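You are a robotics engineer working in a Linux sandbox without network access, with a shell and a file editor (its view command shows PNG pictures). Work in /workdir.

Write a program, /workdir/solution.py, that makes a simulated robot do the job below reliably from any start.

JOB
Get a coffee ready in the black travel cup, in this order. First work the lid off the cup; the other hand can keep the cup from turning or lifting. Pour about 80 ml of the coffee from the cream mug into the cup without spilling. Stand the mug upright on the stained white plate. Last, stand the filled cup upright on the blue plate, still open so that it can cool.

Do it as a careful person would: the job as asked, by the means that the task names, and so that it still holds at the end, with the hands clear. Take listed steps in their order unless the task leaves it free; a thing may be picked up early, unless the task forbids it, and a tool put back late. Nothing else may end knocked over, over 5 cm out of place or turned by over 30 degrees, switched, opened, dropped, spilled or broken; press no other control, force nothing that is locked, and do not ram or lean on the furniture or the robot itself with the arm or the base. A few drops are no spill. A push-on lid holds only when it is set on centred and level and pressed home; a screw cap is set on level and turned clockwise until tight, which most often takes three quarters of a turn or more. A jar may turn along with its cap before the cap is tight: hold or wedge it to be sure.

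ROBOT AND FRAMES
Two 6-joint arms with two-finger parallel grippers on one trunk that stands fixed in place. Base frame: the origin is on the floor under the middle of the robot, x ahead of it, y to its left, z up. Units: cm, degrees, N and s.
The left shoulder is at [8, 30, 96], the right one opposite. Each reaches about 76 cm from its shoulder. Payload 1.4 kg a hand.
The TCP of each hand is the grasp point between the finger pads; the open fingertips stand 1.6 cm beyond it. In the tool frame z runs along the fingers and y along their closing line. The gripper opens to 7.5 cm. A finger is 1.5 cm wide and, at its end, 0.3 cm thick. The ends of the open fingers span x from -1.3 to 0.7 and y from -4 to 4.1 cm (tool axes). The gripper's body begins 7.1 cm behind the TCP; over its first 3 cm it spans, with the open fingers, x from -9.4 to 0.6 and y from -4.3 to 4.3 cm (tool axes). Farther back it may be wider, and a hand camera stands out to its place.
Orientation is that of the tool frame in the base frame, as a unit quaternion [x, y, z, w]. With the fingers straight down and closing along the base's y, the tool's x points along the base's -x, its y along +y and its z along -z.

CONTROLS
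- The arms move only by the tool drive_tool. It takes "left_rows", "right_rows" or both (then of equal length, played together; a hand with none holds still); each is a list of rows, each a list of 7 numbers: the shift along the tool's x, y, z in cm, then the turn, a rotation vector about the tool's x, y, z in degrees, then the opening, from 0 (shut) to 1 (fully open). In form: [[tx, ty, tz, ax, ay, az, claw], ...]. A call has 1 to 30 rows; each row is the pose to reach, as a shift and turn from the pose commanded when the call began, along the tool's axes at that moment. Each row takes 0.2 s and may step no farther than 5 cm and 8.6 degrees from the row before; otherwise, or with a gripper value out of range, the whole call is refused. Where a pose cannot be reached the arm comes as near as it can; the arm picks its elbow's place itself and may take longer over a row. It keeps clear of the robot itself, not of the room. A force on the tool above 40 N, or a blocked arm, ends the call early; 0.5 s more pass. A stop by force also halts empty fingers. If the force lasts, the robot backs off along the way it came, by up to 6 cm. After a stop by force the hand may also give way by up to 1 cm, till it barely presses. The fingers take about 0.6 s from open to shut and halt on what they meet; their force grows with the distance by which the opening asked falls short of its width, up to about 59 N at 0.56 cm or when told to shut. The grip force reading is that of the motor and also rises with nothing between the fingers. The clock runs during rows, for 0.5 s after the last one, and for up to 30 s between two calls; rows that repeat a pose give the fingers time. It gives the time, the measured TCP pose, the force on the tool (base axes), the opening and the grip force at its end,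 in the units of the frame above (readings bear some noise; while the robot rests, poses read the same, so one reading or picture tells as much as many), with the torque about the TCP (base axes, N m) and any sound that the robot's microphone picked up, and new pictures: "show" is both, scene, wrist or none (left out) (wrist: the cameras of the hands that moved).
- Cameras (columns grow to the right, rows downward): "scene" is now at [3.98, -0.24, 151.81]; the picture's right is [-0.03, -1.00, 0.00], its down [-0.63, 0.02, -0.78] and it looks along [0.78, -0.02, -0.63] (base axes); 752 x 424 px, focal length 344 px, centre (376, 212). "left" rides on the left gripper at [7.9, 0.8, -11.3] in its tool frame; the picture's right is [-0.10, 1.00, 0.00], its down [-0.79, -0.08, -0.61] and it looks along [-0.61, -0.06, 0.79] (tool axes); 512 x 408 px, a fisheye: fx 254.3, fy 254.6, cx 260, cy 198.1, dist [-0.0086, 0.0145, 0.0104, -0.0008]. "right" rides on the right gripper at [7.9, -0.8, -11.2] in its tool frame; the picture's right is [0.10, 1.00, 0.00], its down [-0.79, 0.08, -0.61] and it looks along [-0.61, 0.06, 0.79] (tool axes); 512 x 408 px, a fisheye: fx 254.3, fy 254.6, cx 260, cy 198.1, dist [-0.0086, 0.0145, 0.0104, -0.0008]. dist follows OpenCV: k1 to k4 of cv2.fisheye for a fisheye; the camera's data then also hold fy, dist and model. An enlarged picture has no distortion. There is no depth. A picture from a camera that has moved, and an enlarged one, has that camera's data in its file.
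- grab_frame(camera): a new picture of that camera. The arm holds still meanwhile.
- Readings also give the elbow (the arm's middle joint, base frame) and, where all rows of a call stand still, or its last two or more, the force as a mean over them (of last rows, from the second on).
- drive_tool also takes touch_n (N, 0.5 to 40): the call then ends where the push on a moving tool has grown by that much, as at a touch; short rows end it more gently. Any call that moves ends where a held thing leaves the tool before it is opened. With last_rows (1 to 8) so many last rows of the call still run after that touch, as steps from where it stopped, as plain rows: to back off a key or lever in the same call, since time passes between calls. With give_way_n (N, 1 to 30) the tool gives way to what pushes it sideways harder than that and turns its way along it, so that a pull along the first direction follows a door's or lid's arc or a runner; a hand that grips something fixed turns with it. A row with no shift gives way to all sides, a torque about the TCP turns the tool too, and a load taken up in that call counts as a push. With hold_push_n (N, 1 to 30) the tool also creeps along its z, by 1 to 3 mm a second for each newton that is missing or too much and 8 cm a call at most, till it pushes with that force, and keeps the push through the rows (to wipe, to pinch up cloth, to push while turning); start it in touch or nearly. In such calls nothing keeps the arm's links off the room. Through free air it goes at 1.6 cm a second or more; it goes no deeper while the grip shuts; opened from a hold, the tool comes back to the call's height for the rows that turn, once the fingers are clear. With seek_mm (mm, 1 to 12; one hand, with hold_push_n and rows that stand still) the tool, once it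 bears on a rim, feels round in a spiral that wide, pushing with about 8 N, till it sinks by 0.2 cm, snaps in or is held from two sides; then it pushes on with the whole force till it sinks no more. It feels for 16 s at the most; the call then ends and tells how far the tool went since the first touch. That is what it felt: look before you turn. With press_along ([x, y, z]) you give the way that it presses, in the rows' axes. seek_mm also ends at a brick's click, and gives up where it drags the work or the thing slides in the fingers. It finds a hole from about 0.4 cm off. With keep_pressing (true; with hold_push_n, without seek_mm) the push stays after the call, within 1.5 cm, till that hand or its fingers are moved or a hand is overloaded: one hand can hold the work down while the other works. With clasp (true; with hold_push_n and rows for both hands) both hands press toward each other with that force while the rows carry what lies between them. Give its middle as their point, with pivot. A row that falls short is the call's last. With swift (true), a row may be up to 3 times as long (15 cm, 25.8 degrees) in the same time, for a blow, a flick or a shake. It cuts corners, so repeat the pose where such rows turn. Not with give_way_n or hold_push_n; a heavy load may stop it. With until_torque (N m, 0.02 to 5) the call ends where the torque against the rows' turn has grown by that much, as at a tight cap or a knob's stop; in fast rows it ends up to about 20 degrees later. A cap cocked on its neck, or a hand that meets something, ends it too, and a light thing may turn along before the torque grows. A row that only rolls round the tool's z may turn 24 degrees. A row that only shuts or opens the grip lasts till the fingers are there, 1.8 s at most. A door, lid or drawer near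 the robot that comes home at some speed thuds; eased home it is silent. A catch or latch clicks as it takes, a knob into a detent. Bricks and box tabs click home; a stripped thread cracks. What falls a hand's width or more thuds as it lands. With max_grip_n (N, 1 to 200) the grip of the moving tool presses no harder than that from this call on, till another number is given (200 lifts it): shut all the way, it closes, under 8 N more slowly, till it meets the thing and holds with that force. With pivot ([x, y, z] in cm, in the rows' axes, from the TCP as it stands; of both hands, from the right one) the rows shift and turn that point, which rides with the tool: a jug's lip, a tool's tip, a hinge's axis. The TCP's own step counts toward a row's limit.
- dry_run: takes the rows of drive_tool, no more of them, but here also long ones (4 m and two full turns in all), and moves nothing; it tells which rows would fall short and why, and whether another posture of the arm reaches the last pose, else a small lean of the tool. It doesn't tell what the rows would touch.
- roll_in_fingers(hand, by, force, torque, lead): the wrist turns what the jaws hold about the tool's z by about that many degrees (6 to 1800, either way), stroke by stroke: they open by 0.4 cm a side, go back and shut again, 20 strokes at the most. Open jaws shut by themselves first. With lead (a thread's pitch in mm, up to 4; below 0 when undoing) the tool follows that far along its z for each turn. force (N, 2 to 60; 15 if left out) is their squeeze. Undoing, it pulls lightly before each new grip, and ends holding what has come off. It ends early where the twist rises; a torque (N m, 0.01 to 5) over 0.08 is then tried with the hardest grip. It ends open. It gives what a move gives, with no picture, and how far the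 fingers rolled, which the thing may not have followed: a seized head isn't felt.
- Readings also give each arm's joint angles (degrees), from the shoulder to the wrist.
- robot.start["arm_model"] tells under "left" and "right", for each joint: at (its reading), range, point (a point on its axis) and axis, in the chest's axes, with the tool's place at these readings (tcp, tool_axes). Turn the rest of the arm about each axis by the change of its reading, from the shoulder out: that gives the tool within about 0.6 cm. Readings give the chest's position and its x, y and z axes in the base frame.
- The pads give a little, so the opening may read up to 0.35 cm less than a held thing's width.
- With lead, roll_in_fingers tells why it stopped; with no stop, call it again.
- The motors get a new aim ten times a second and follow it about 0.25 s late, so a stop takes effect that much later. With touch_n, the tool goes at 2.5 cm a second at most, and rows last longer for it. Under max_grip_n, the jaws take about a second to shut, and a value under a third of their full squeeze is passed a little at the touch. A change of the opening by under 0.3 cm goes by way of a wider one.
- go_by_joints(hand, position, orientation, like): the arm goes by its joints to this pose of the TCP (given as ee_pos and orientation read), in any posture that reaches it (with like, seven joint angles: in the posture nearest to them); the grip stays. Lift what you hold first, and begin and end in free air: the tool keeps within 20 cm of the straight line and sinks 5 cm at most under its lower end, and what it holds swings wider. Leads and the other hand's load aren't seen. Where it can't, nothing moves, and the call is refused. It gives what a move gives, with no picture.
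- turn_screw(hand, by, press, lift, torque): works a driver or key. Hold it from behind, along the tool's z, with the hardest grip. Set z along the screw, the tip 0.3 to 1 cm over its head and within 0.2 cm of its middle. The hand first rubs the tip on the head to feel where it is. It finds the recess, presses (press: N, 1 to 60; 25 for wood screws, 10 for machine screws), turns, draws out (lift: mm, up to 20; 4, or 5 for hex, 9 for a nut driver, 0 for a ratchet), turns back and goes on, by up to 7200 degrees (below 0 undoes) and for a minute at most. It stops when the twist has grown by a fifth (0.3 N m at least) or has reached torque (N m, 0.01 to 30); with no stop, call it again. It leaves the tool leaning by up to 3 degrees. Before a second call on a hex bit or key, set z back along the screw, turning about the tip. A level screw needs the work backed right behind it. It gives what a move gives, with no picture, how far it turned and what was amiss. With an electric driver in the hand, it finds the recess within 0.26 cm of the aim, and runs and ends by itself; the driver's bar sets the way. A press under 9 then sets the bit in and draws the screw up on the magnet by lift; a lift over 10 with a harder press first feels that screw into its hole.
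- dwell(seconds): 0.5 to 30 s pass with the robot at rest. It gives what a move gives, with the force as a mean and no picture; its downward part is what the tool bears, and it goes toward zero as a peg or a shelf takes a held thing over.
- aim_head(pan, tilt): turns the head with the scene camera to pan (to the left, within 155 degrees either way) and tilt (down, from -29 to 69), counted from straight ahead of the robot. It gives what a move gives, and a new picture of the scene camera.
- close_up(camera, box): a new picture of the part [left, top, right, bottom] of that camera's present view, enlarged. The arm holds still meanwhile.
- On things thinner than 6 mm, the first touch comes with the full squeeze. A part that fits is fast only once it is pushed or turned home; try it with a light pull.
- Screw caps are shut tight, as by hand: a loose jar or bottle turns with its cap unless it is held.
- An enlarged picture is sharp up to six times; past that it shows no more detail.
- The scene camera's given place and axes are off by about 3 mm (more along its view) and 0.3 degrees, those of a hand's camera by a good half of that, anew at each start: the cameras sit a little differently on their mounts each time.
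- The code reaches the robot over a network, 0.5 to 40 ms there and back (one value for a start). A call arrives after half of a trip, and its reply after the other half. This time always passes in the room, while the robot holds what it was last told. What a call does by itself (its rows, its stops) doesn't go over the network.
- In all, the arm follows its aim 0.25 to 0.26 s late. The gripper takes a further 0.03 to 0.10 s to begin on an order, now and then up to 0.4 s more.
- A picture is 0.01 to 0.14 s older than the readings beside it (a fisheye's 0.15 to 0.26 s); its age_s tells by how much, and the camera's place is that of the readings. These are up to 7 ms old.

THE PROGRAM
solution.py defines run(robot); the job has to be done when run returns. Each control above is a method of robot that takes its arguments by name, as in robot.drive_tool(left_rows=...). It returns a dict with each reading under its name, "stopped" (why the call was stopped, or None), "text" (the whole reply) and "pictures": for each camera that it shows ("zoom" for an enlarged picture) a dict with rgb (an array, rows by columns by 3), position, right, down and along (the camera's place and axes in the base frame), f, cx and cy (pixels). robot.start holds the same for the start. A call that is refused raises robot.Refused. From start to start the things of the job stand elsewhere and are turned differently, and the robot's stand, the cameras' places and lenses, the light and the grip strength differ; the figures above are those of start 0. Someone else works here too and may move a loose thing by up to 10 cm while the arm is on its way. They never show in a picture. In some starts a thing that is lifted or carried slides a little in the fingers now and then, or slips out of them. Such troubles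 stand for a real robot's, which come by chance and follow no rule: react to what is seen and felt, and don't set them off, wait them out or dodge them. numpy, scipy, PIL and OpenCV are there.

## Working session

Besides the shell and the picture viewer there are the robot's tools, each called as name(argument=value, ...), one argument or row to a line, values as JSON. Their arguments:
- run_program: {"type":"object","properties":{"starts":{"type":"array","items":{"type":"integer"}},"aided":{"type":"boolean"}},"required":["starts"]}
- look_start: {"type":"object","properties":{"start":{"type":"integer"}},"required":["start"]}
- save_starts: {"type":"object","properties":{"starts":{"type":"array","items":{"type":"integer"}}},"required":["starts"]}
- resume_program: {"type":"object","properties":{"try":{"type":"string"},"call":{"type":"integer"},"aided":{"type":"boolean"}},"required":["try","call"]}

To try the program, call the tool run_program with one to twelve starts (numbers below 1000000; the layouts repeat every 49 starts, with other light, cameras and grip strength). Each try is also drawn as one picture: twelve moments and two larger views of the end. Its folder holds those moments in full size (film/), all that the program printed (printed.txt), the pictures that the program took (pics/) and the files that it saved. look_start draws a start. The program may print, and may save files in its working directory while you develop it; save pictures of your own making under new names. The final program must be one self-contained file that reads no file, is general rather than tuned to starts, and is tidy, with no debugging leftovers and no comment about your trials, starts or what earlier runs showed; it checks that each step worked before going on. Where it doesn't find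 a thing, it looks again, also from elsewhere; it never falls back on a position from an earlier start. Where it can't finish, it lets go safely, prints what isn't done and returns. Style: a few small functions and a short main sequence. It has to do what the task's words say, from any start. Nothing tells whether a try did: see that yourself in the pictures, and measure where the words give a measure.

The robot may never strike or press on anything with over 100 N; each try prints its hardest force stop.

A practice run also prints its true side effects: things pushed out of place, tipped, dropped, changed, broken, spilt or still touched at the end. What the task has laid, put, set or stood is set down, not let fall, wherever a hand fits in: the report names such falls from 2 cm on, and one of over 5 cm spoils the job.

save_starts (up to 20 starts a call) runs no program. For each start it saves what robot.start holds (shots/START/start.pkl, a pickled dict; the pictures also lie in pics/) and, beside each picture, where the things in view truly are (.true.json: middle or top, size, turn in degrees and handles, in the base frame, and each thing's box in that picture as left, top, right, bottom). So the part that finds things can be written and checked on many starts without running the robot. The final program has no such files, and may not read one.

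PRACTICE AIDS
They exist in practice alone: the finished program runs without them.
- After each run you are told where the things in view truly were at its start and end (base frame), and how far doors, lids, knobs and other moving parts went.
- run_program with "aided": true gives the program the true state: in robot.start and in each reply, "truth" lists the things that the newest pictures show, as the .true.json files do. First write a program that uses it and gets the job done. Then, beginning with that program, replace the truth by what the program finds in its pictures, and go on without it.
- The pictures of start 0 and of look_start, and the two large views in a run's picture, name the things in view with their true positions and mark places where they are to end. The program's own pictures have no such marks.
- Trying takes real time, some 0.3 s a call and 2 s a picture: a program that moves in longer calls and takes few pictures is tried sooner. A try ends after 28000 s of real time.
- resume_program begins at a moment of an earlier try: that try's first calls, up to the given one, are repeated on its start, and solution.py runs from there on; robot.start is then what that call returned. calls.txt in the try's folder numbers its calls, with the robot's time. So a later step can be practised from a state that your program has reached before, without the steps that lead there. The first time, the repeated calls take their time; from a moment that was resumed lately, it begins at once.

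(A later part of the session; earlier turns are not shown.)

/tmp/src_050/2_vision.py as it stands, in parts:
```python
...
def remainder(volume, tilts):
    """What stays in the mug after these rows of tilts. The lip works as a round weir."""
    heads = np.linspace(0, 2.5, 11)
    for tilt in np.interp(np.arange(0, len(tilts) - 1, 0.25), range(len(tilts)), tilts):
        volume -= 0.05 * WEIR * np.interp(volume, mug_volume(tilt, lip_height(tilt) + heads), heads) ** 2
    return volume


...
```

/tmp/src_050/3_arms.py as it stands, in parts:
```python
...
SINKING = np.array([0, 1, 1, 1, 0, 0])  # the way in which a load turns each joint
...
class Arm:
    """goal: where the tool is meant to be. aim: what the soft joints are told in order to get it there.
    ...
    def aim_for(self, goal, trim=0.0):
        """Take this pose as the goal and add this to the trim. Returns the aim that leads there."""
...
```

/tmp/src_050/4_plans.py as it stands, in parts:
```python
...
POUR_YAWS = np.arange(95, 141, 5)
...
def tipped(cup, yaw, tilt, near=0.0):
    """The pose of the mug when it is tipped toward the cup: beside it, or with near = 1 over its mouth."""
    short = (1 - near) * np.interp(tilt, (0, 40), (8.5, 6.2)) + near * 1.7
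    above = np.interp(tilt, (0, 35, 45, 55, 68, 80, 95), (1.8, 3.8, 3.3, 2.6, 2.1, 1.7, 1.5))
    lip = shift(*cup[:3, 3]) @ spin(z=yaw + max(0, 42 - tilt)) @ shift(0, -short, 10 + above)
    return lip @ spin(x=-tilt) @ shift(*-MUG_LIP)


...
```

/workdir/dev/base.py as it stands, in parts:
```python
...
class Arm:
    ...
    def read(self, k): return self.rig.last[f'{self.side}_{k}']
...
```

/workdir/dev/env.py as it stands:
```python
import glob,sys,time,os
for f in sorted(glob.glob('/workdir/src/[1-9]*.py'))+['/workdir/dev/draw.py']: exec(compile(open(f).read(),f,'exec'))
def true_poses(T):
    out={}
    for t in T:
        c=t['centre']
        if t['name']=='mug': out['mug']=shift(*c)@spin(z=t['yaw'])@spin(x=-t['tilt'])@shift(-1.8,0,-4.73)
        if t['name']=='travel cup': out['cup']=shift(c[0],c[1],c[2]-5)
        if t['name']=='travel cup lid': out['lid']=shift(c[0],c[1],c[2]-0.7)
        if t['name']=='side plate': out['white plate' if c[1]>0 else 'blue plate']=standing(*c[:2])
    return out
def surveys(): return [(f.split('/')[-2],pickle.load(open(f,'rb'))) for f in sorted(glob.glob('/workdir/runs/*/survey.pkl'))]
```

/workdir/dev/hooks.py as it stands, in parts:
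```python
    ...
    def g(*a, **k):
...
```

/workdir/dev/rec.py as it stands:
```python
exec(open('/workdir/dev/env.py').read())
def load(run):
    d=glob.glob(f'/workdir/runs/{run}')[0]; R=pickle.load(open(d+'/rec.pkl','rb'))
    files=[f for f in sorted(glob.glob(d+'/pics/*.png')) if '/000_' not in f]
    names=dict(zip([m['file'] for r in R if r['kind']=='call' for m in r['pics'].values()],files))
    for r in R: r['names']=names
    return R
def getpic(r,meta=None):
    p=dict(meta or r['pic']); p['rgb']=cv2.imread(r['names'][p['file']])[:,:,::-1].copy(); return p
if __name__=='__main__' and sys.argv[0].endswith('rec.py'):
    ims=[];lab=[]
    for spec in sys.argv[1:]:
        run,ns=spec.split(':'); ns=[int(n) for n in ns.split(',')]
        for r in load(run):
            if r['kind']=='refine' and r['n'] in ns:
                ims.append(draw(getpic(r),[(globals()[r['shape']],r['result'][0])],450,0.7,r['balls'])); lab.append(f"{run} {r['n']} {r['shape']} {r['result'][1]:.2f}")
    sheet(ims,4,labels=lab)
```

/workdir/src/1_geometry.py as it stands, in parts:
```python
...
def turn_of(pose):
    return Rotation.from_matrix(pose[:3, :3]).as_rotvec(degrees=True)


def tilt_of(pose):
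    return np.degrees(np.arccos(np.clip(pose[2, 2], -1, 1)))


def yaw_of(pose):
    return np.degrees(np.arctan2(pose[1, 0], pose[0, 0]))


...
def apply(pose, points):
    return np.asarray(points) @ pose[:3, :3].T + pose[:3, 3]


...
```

```bash
cd /workdir; cat > dev/q8.py <<'EOF'
exec(open('/workdir/dev/rec.py').read())
import re,types
X=[]
for d in sorted(sum([glob.glob(f'/workdir/runs/{k}_*') for k in sys.argv[1:]],[])):
    log=open(d+'/log.txt').read(); s=re.findall(r'\[(\d+)\] stroke \[ *(\S+) +(\S+) +(\S+) *\] peak (\S+)',log)
    if not s: continue
    n,ready,vol,por,peak=map(float,s[0]); n=int(n)
    R=pickle.load(open(d+'/rec.pkl','rb')); C={r['n']:r for r in R if r['kind']=='call'}
    G=[r for r in R if r['kind']=='gauge']; g0=[g for g in G if g['n']<=n][-1]; g1=[g for g in G if g['n']>n][:2]
    sent=[]; rig=types.SimpleNamespace(now=C[n]['now'],drive=lambda **k: sent.append(k['left_rows']))
    arm=Arm(rig,'left',1)
    for k,v in C[n]['arms']['left'].items(): k=='pose' or setattr(arm,k,v)
    arm.push=SINKING; arm.weight_at=apply(arm.load,[0,0,4]); lag=arm.lag
    yaw=min(POUR_YAWS,key=lambda y:abs(y-yaw_of(g0['expected'])))
    rise=np.linspace(ready,peak,1+int(np.ceil((peak-ready)/7.8))); tilts=np.r_[rise,rise[::-1]]
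    ramp = [(ready, near) for near in (0.06, 0.2, 0.4, 0.6, 0.8, 0.94, 1)]
    aims=[arm.aim_for(tipped(C[n]['room']['cup'],yaw,*row)@arm.grasp) for row in ramp+[(t,1) for t in tilts]][7:]
    steps=[norm(turn_of(inv(a)@b)) for a,b in zip(aims,aims[1:])]
    WEIR=100; left=np.mean([g['result'][1] for g in g1]); e=left-remainder(120,tilts)
    after=np.mean([tilt_of(g['result'][0])-tilt_of(C[g['n']]['arms']['left']['pose']@inv(arm.grasp)) for g in g1])
    rl=tilt_of(C[n]['arms']['left']['pose']@inv(arm.grasp))-tilt_of(C[n]['arms']['left']['goal']@inv(arm.grasp))
    X.append([e,steps[0],steps[5],C[n+1]['t']-C[n]['t'],after,rl,tilt_of(g1[0]['result'][0])-59,*lag])
    print(d[-3:],peak,f'{e:.1f}',np.round(steps,1)[[0,1,3,5,6]],round(X[-1][3],1),np.round(X[-1][4:7],1))
X=np.array(X); print(X.mean(0).round(1),X.std(0).round(1),np.corrcoef(X.T)[0].round(2))
EOF
python dev/q8.py 047 050 | sed -e 's/  */ /g'
```

```text
118 81.5 -5.0 [8.1 7.3 6.2 7. 8.4] 7.1 [0.8 0. 1.3]
119 82.5 5.2 [8.5 7.7 6.6 7.3 9.1] 6.9 [ 0.6 -0.5 0. ]
120 81.0 2.9 [8.2 7.4 7.3 8.5 8.1] 7.0 [1.6 0. 1.7]
121 82.5 0.4 [8.5 7.7 6.8 7. 7.7] 7.0 [1.1 0.1 0.8]
122 81.5 0.8 [8.1 7.4 6.9 7. 7.4] 7.0 [0.4 0.5 0.7]
123 81.5 2.7 [8.1 7.4 7.3 6.9 7.4] 6.9 [ 0.5 -0.1 0.3]
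124 82.0 6.9 [8.5 7.7 7.2 7.9 9. ] 7.1 [-0.3 0.1 -0.6]
125 82.0 -0.0 [8.3 7.6 7.3 7.1 7.5] 7.0 [ 1. -0.1 0.8]
126 81.5 -2.9 [8.2 7.4 7.3 6.9 7.4] 6.8 [1.7 0.2 1.5]
127 82.5 -1.2 [8.4 7.7 6.5 7.1 7.6] 7.1 [ 1.4 -0.1 1. ]
128 82.0 2.7 [8.4 7.6 7.5 7.1 7.6] 6.9 [ 0.2 -0. 0.4]
129 82.0 3.6 [8.2 7.5 7.3 7.3 7.5] 7.0 [ 1.4 -0.2 0.9]
130 83.0 -0.3 [8.4 7.6 7.5 7.5 7.7] 6.6 [1.6 0.6 1.3]
131 83.0 3.2 [8.5 7.8 7.6 7.3 7.7] 6.8 [ 0.5 -0.2 0.4]
133 82.0 5.3 [8.3 7.5 6.4 7.2 8. ] 6.5 [ 1.2 -0. 0.9]
134 82.0 1.5 [8.2 7.4 6.5 7.3 8.6] 6.7 [1. 0.9 1.4]
135 82.5 1.0 [8.4 7.6 7.5 7.2 7.6] 6.7 [ 0.8 -0.2 0.6]
136 82.5 6.2 [8.6 7.8 6.5 7.2 9.1] 6.8 [ 0.5 -0.2 -0.1]
147 83.0 8.7 [8.4 7.7 7. 7.8 8.7] 6.9 [-0.5 1. -0.2]
154 82.5 1.8 [8.4 7.6 7.5 8.3 8.5] 6.8 [1. 0.2 0.5]
157 82.5 3.8 [8.5 7.7 6.6 7.2 7.7] 6.9 [ 0.4 -0. 0.2]
161 83.0 6.0 [8.5 7.7 7.1 7.9 8.8] 6.8 [0.6 0.2 0.4]
162 82.5 -0.5 [8.4 7.6 6.5 7.3 8.8] 6.8 [1.2 1. 1.3]
[ 2.3 8.4 7.4 6.9 0.8 0.1 0.7 -0. 0. -0.2 0.3 0.1 -0.1] [3.2 0.1 0.4 0.2 0.6 0.4 0.6 0.2 0.3 0.4 0.3 0.3 0.3] [ 1. 0.51 0.43 -0.14 -0.6 -0.06 -0.73 0.04 0.22 -0.2 0.01 0.42 -0.12]
```

```bash
cd /workdir && ls src dev && wc -l src/*.py && diff -r src /tmp/src_050 && echo same
```

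```text
dev:
a1.py
a2.py
a3.py
a4.py
a5.py
a6.py
a7.py
b20.py
b21.py
b22.py
b23.py
base.py
build.sh
c1.py
draw.py
e1.py
e2.py
e3.py
e4.py
e5.py
e6.py
e7.py
e8.py
ed.py
env.py
f1.py
fake.py
fit.py
fr.py
g1.py
g2.py
g3.py
g4.py
g5.py
h1.py
h2.py
h3.py
hd.py
hd2.py
hooks.py
j.py
lag.py
layouts.py
lg.sh
mk7.sh
mk8.sh
mkres.py
mont.py
mot.py
p1.py
p2.py
p3.py
pic.py
q1.py
q2.py
q3.py
q4.py
q5.py
q6.py
q7.py
q8.py
rec.py
split.py
v1.py
v2.py
v3.py
v4.py
v5.py
w1.py
x1.py
x2.py

src:
1_geometry.py
2_vision.py
3_arms.py
4_plans.py
6_rig.py
7_steps.py
   90 src/1_geometry.py
  323 src/2_vision.py
  190 src/3_arms.py
  282 src/4_plans.py
  126 src/6_rig.py
  325 src/7_steps.py
 1336 total
same
```

```bash
cd /workdir && cat src/7_steps.py
```

```text
# ---------------------------------------------------------------- handling

def eased(side, way, tilt):
    """The approach with as much of its tilt taken back as the arm needs to stay clear of full stretch."""
    ways = np.array([about(way[2, :3, 3], -part * tilt) @ way for part in np.linspace(0, 1, 6)])
    return ways[np.minimum(joints(side, ways[:, 1:])[..., 2].min(1), 43).argmax()]


def take(rig, move):
    """Close in on a thing under the hand's own camera, and grip it."""
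    arm, known = rig.arms[move.hold.side], rig.room.poses[move.name]
    arm.claw, seen, way = move.hold.claw, known, move.way
    arm.fly(joints(arm.side, way[0]))
    rig.confirm('cup', 'mug')
    arm.swing(joints(arm.side, way[0]))
    for look in range(4):
        seen, before = rig.sight(rig.hand_picture(arm), move.name, seen), way
        if seen is None:
            raise Setback(f'the {move.name} is not where the hand expects it')
        way = eased(arm.side, seen @ inv(known) @ move.way, turn_of(seen @ inv(known)))
        arm.way_out, last = way[0], look == 3 or look > 0 and norm((way - before)[2, :3, 3]) < 0.7
        arm.glide(way[2 if last else 1], 0.8)
        arm.settle()
        if last:
            break
    arm.grip(0, move.hold.force)
    arm.move, arm.load = move, inv(arm.goal) @ seen @ inv(known) @ move.start
    stray = (seen - known)[:2, 3]
    arm.grasp = inv(shift(*stray - np.clip(stray, -1.5, 1.5)) @ move.start) @ arm.goal
    arm.weight_at, arm.droop = apply(arm.load, [0, 0, 4]), 0.0
    if not arm.holding:
        rig.misses += [known] * (move.name == 'mug')
        raise Setback(f'the fingers have missed the {move.name}')


def sits_firmly(rig, arm):
    """Check that the thing is still held, and allow for any slide. Returns whether it sits as it did."""
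    if not arm.holding:
        raise Setback(f'the {arm.move.name} has slipped out of the fingers')
    may_slide = any(arm.move.hold.ways is hold.ways for hold in (BY_HANDLE, BY_TOP))
    slid, load = np.zeros(3), rig.hang(rig.hand_picture(arm), arm) if may_slide else None
    if load is not None:
        slid, arm.droop = ((inv(load) - inv(arm.load)) @ PAD)[:3, 3], max(0, turn_of(load @ inv(arm.load))[1])
    if norm(slid) > 1.4:
        arm.grasp, arm.load = shift(*slid) @ arm.grasp, arm.load @ shift(*-slid)
    return norm(slid) < 2 and arm.droop < 14


def check_grip(rig, arm):
    if not sits_firmly(rig, arm):
        raise Setback(f'the {arm.move.name} hangs too loosely in the fingers')


def lift(rig, arm):
    """Raise the thing just off the worktop, where it comes to no harm if it slips."""
    name = arm.move.name
    rig.room, arm.trim = rig.room.without(name), np.zeros(6)
    arm.glide(HOVER @ arm.goal, 0.5, THINGS[name].weight + rig.poured / (100 if name == 'cup' else -100))


def course(rig, arm, end):
    """The poses that take what the hand holds to just over this one."""
    _, path = rig.room.route(arm.side, arm.move.name, inv(arm.load), arm.carried, HOVER @ end, arm.sag)
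    if path is None:
        raise Setback(f'there is no free way for the {arm.move.name}')
    return np.array([*line(arm.carried, path[0], 1, 4, 0), *path])


def carry(rig, arm, end):
    """Follow the course. Check the grip before it crosses a rim, and the things near the end before and after."""
    check_grip(rig, arm)
    path = course(rig, arm, end)
    near = [name for name, pose in rig.room.without('lid').poses.items() if apart(pose, end) < 17]
    rim = np.argmax([rig.room.to_plate(pose) < 15 for pose in path])
    if rim:
        arm.follow(path[:rim] @ arm.grasp)
        check_grip(rig, arm)
    rig.confirm(*near)
    arm.follow(path[rim:] @ arm.grasp)
    rig.confirm(*near)


def release(rig, arm):
    """Open the fingers and draw them back the way they came. If the thing has fallen, they rise clear of it first."""
    if arm.move:
        fallen = not arm.holding and arm.move.name not in rig.room.poses
        arm.glide(shift(z=3 * fallen) @ arm.goal, weight=0)
        arm.relax()
        arm.way_out = arm.goal @ inv(arm.move.way[2]) @ arm.move.way[0]
        arm.grip(arm.move.hold.claw)
        arm.move = None
    if arm.way_out is not None:
        way_out, arm.way_out = arm.way_out, None
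        arm.glide(way_out)


def put(rig, arm, end):
    """Lower what the hand holds till it bears on its support, and let go."""
    sits_firmly(rig, arm)
    if arm.carried[2, 3] > end[2, 3]:
        arm.glide(end @ arm.grasp, 0.6)
    arm.glide(shift(z=-0.8) @ end @ arm.grasp, 0.3, 0)
    rig.room.poses[arm.move.name] = rig.room.resting(arm.move.name, end)
    release(rig, arm)


def perform(rig, move):
    arm = rig.arms[move.hold.side]
    take(rig, move)
    lift(rig, arm)
    carry(rig, arm, move.end)
    put(rig, arm, move.end)


def put_away(rig, arm):
    """Stand a carried mug or cup down on the spot if that is free, else where it came from. The lid has its place."""
    name, end = arm.move.name, standing(*arm.carried[:2, 3], yaw_of(arm.carried))
    free = rig.room.gap(shift(z=-2) @ end, THINGS[name].balls, False) > 0.5 and end[0, 3] > rig.room.edge + 5
    if name == 'lid' or not free:
        end = arm.move.start
        if apart(end, arm.carried) > 2:
            arm.follow(course(rig, arm, end) @ arm.grasp)
    put(rig, arm, end)


def let_go(rig):
    """Take the hands away, and put down whatever they still carry."""
    carrying = [arm for arm in rig.arms.values() if arm.holding and arm.move.name not in rig.room.poses]
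    free = [arm for arm in rig.arms.values() if arm not in carrying]
    for arm in free:
        release(rig, arm)
    for arm in free:
        arm.park()
    for arm in carrying:
        put_away(rig, arm)


# ---------------------------------------------------------------- the job

def prepare(rig):
    """Move the cup and the mug, if need be, to where the hands can work on them."""
    for _ in range(5):
        move = preparation(rig.room, rig.shut)
        if not move:
            return
        perform(rig, move)
        rig.survey()


def tug(rig, *goals):
    """Move both hands at once. Returns whether the lid was heard to pop."""
    rows = {}
    for arm, goal in zip(rig.arms.values(), goals):
        rows.update(arm.rows([arm.aim_for(pose) for pose in line(arm.goal, goal, np.inf, np.inf, 4)]))
    return 'pop' in rig.drive(**rows)['text']


def pull_apart(rig):
    """Rock the lid upward and push the cup down, a little at a time, till they have parted.

    Should the cup slide up through the fingers instead, its taper shows in their opening, and it is lowered again.
    """
    left, right = rig.arms.values()
    seat, rest, width, gap = left.goal, right.goal, right.width, (left.pose - right.pose)[2, 3]
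    height, popped, slid = 0.0, False, 0.0
    try:
        for rock in (4, -4) * 6:
            height += 2 if popped else 0.8
            lean = about(seat[:3, 3], unit(seat[:3, 2] * [1, 1, 0]) * (0 if popped else rock))
            popped |= tug(rig, shift(z=height) @ lean @ seat, shift(z=0 if popped else -0.8) @ right.goal)
            slid = np.clip((width - right.width) / CUP_TAPER, 0, 2)
            if not left.holding or slid > 1.2 and not popped:
                break
            if (left.pose - right.pose)[2, 3] - gap - slid > 2.5:
                return
        raise Setback('the lid does not come off')
    except Setback:
        if not right.holding:
            release(rig, right)
        if left.holding:
            left.glide(seat)
        raise
    finally:
        if right.holding:
            right.glide(shift(z=-slid) @ rest)


def open_cup(rig):
    prepare(rig)
    left, cup = rig.arms[LEFT], rig.room.poses['cup']
    ease = opening_ease(rig.room, cup[None])[0]
    if ease.max() <= 0:
        raise Setback('the hands have no room to open the cup')
    waist, top = np.unravel_index(ease.argmax(), ease.shape)
    place = lid_place(rig.room, inv(LID_SEAT) @ BY_LID.ways[top, 2])
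    take(rig, Move('cup', BY_WAIST, cup @ BY_WAIST.ways[waist], cup, None))
    take(rig, Move('cup', BY_LID, cup @ BY_LID.ways[top], cup, None))
    pull_apart(rig)
    way_out = shift(z=4) @ cup @ BY_LID.ways[top, ::-1] @ left.load @ left.grasp
    left.move = left.move._replace(name='lid', start=place)
    left.load, left.grasp, rig.room = left.load @ LID_SEAT, inv(LID_SEAT) @ left.grasp, rig.room.without('lid')
    left.follow(way_out)
    let_go(rig)


def side_view(rig, arm):
    """Where the mug's lip is by the hand's camera, which sees mug and cup side by side, or None."""
    pic, cup = rig.hand_picture(arm), rig.room.poses['cup']
    seen, load = rig.sight(pic, 'cup', cup), rig.hang(pic, arm)
    return None if seen is None or load is None else apply(cup @ inv(seen) @ arm.pose @ load, MUG_LIP)


def aim_lip(rig, arm, yaw, tilt):
    """Tip the mug beside the cup, not so far that it runs, and see where it is and what it holds.

    The head tells in which direction the lip lies, and the side view how far away.
    Returns how far the lip was off the aim, and the millilitres.
    """
    arm.glide(tipped(rig.room.poses['cup'], yaw, tilt) @ arm.grasp, 0.7)
    rig.call('dwell', seconds=0.5)
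    target, from_side = apply(arm.carried, MUG_LIP), side_view(rig, arm)
    pic = rig.zoom(target, 10)
    mug, volume = gauge(pic, arm.carried)
    if from_side is not None:
        ray = unit(apply(mug, MUG_LIP) - pic['position'])
        mug = shift(*ray * np.clip(ray @ (from_side - apply(mug, MUG_LIP)), -1.2, 2.5)) @ mug
    arm.grasp = inv(mug) @ arm.pose
    return norm(apply(mug, MUG_LIP) - target), volume


def pour_once(rig, arm, yaw, ready):
    """Bring the lip over the cup, tip out what is missing and draw back, all in one movement."""
    tilts = stroke(ready, rig.volumes[-1], PORTION - rig.poured)
    ramp = [(ready, near) for near in (0.06, 0.2, 0.4, 0.6, 0.8, 0.94, 1)]
    rows = ramp + [(tilt, 1) for tilt in tilts] + ramp[::-2] + [(ready, 0)]
    first, *rest = [tipped(rig.room.poses['cup'], yaw, *row) @ arm.grasp for row in rows]
    rig.volumes.append(remainder(rig.volumes[-1], tilts))
    arm.follow(line(arm.goal, first, 1.4, 5) + rest, THINGS['mug'].weight - rig.poured / 100, brisk=True)


def fill(rig, arm, yaw):
    """Pour, measuring the coffee in the mug before and after, and top up if too little has run."""
    aim_lip(rig, arm, yaw, 38)
    readings = [aim_lip(rig, arm, yaw, 48)[1]]
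    for ready in 52, 59, 59, 59:
        rig.volumes.append(readings[0])
        for look in range(4):
            miss, volume = aim_lip(rig, arm, yaw, ready)
            readings.append(volume)
            rig.volumes[-1] = np.median(readings)
            if look and rig.poured >= ENOUGH:
                return
            if look and miss < 0.6:
                break
        if miss > 1.5:
            raise Setback("the mug's lip does not come to rest where it should")
        rig.confirm('cup')
        pour_once(rig, arm, yaw, ready)
        readings = rig.volumes[-1:]


def pour(rig):
    """Fill the cup and, with the same grasp if that reaches, stand the mug on its plate."""
    prepare(rig)
    arm, cup, move = rig.arms[LEFT], rig.room.poses['cup'], rig.room.easiest('mug', BY_HANDLE)
    ease = pouring_ease(rig.room, cup[None], inv(move.start) @ move.way[2])[0]
    if ease.max() <= 0:
        raise Setback('the hand has no room to pour')
    take(rig, move)
    yaw, grasp = POUR_YAWS[ease.argmax()], arm.grasp @ arm.load
    lift(rig, arm)
    carry(rig, arm, inv(HOVER) @ tipped(cup, yaw, 0))
    check_grip(rig, arm)
    try:
        fill(rig, arm, yaw)
    finally:
        if arm.holding:
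            arm.glide(shift(z=1) @ tipped(cup, yaw, 42) @ arm.grasp)
            arm.grasp = grasp @ inv(arm.load)
            arm.glide(rig.room.over_rims(shift(z=1) @ tipped(cup, yaw, 0), arm.sag) @ arm.grasp)
    move = rig.room.best_end([(1, move)], *on_plate(rig.room, 'white plate'))
    if move:
        carry(rig, arm, move.end)
        put(rig, arm, move.end)


def served(rig, name, plate):
    return apart(rig.room.poses[name], rig.room.poses[plate]) < 3


def serve(rig, name, plate, *holds):
    move = rig.room.transfer(name, holds, *on_plate(rig.room, plate))
    if not move:
        raise Setback(f'the {name} or the {plate} is out of reach')
    perform(rig, move)


Step = namedtuple('Step', 'words done do')
JOB = [
    Step('take the lid off the cup', lambda rig: not rig.shut, open_cup),
    Step('pour the coffee', lambda rig: rig.poured >= ENOUGH, pour),
    Step('stand the mug on the white plate', lambda rig: served(rig, 'mug', 'white plate'),
         lambda rig: serve(rig, 'mug', 'white plate', BY_HANDLE, BY_RIM)),
    Step('stand the cup on the blue plate', lambda rig: served(rig, 'cup', 'blue plate'),
         lambda rig: serve(rig, 'cup', 'blue plate', BY_TOP)),
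]


def run(robot):
    """Look, do the first step that is not done, and look again. A setback that keeps recurring ends the work."""
    rig, steps, setbacks = Rig(robot), JOB, Counter()
    for spare in range(16, -4, -1):
        try:
            let_go(rig)
            if spare < 0 or max(setbacks.values(), default=0) > 4:
                break
            rig.survey()
            steps = [step for step in JOB if not step.done(rig)]
            if not steps or not spare:
                break
            steps[0].do(rig)
        except (Setback, ValueError, cv2.error) as setback:
            print(f'Setback: {setback}.')
            setbacks[str(setback)] += 1
    print(f'About {rig.poured:.0f} ml poured.', *[f'Not done: {step.words}.' for step in steps])
```

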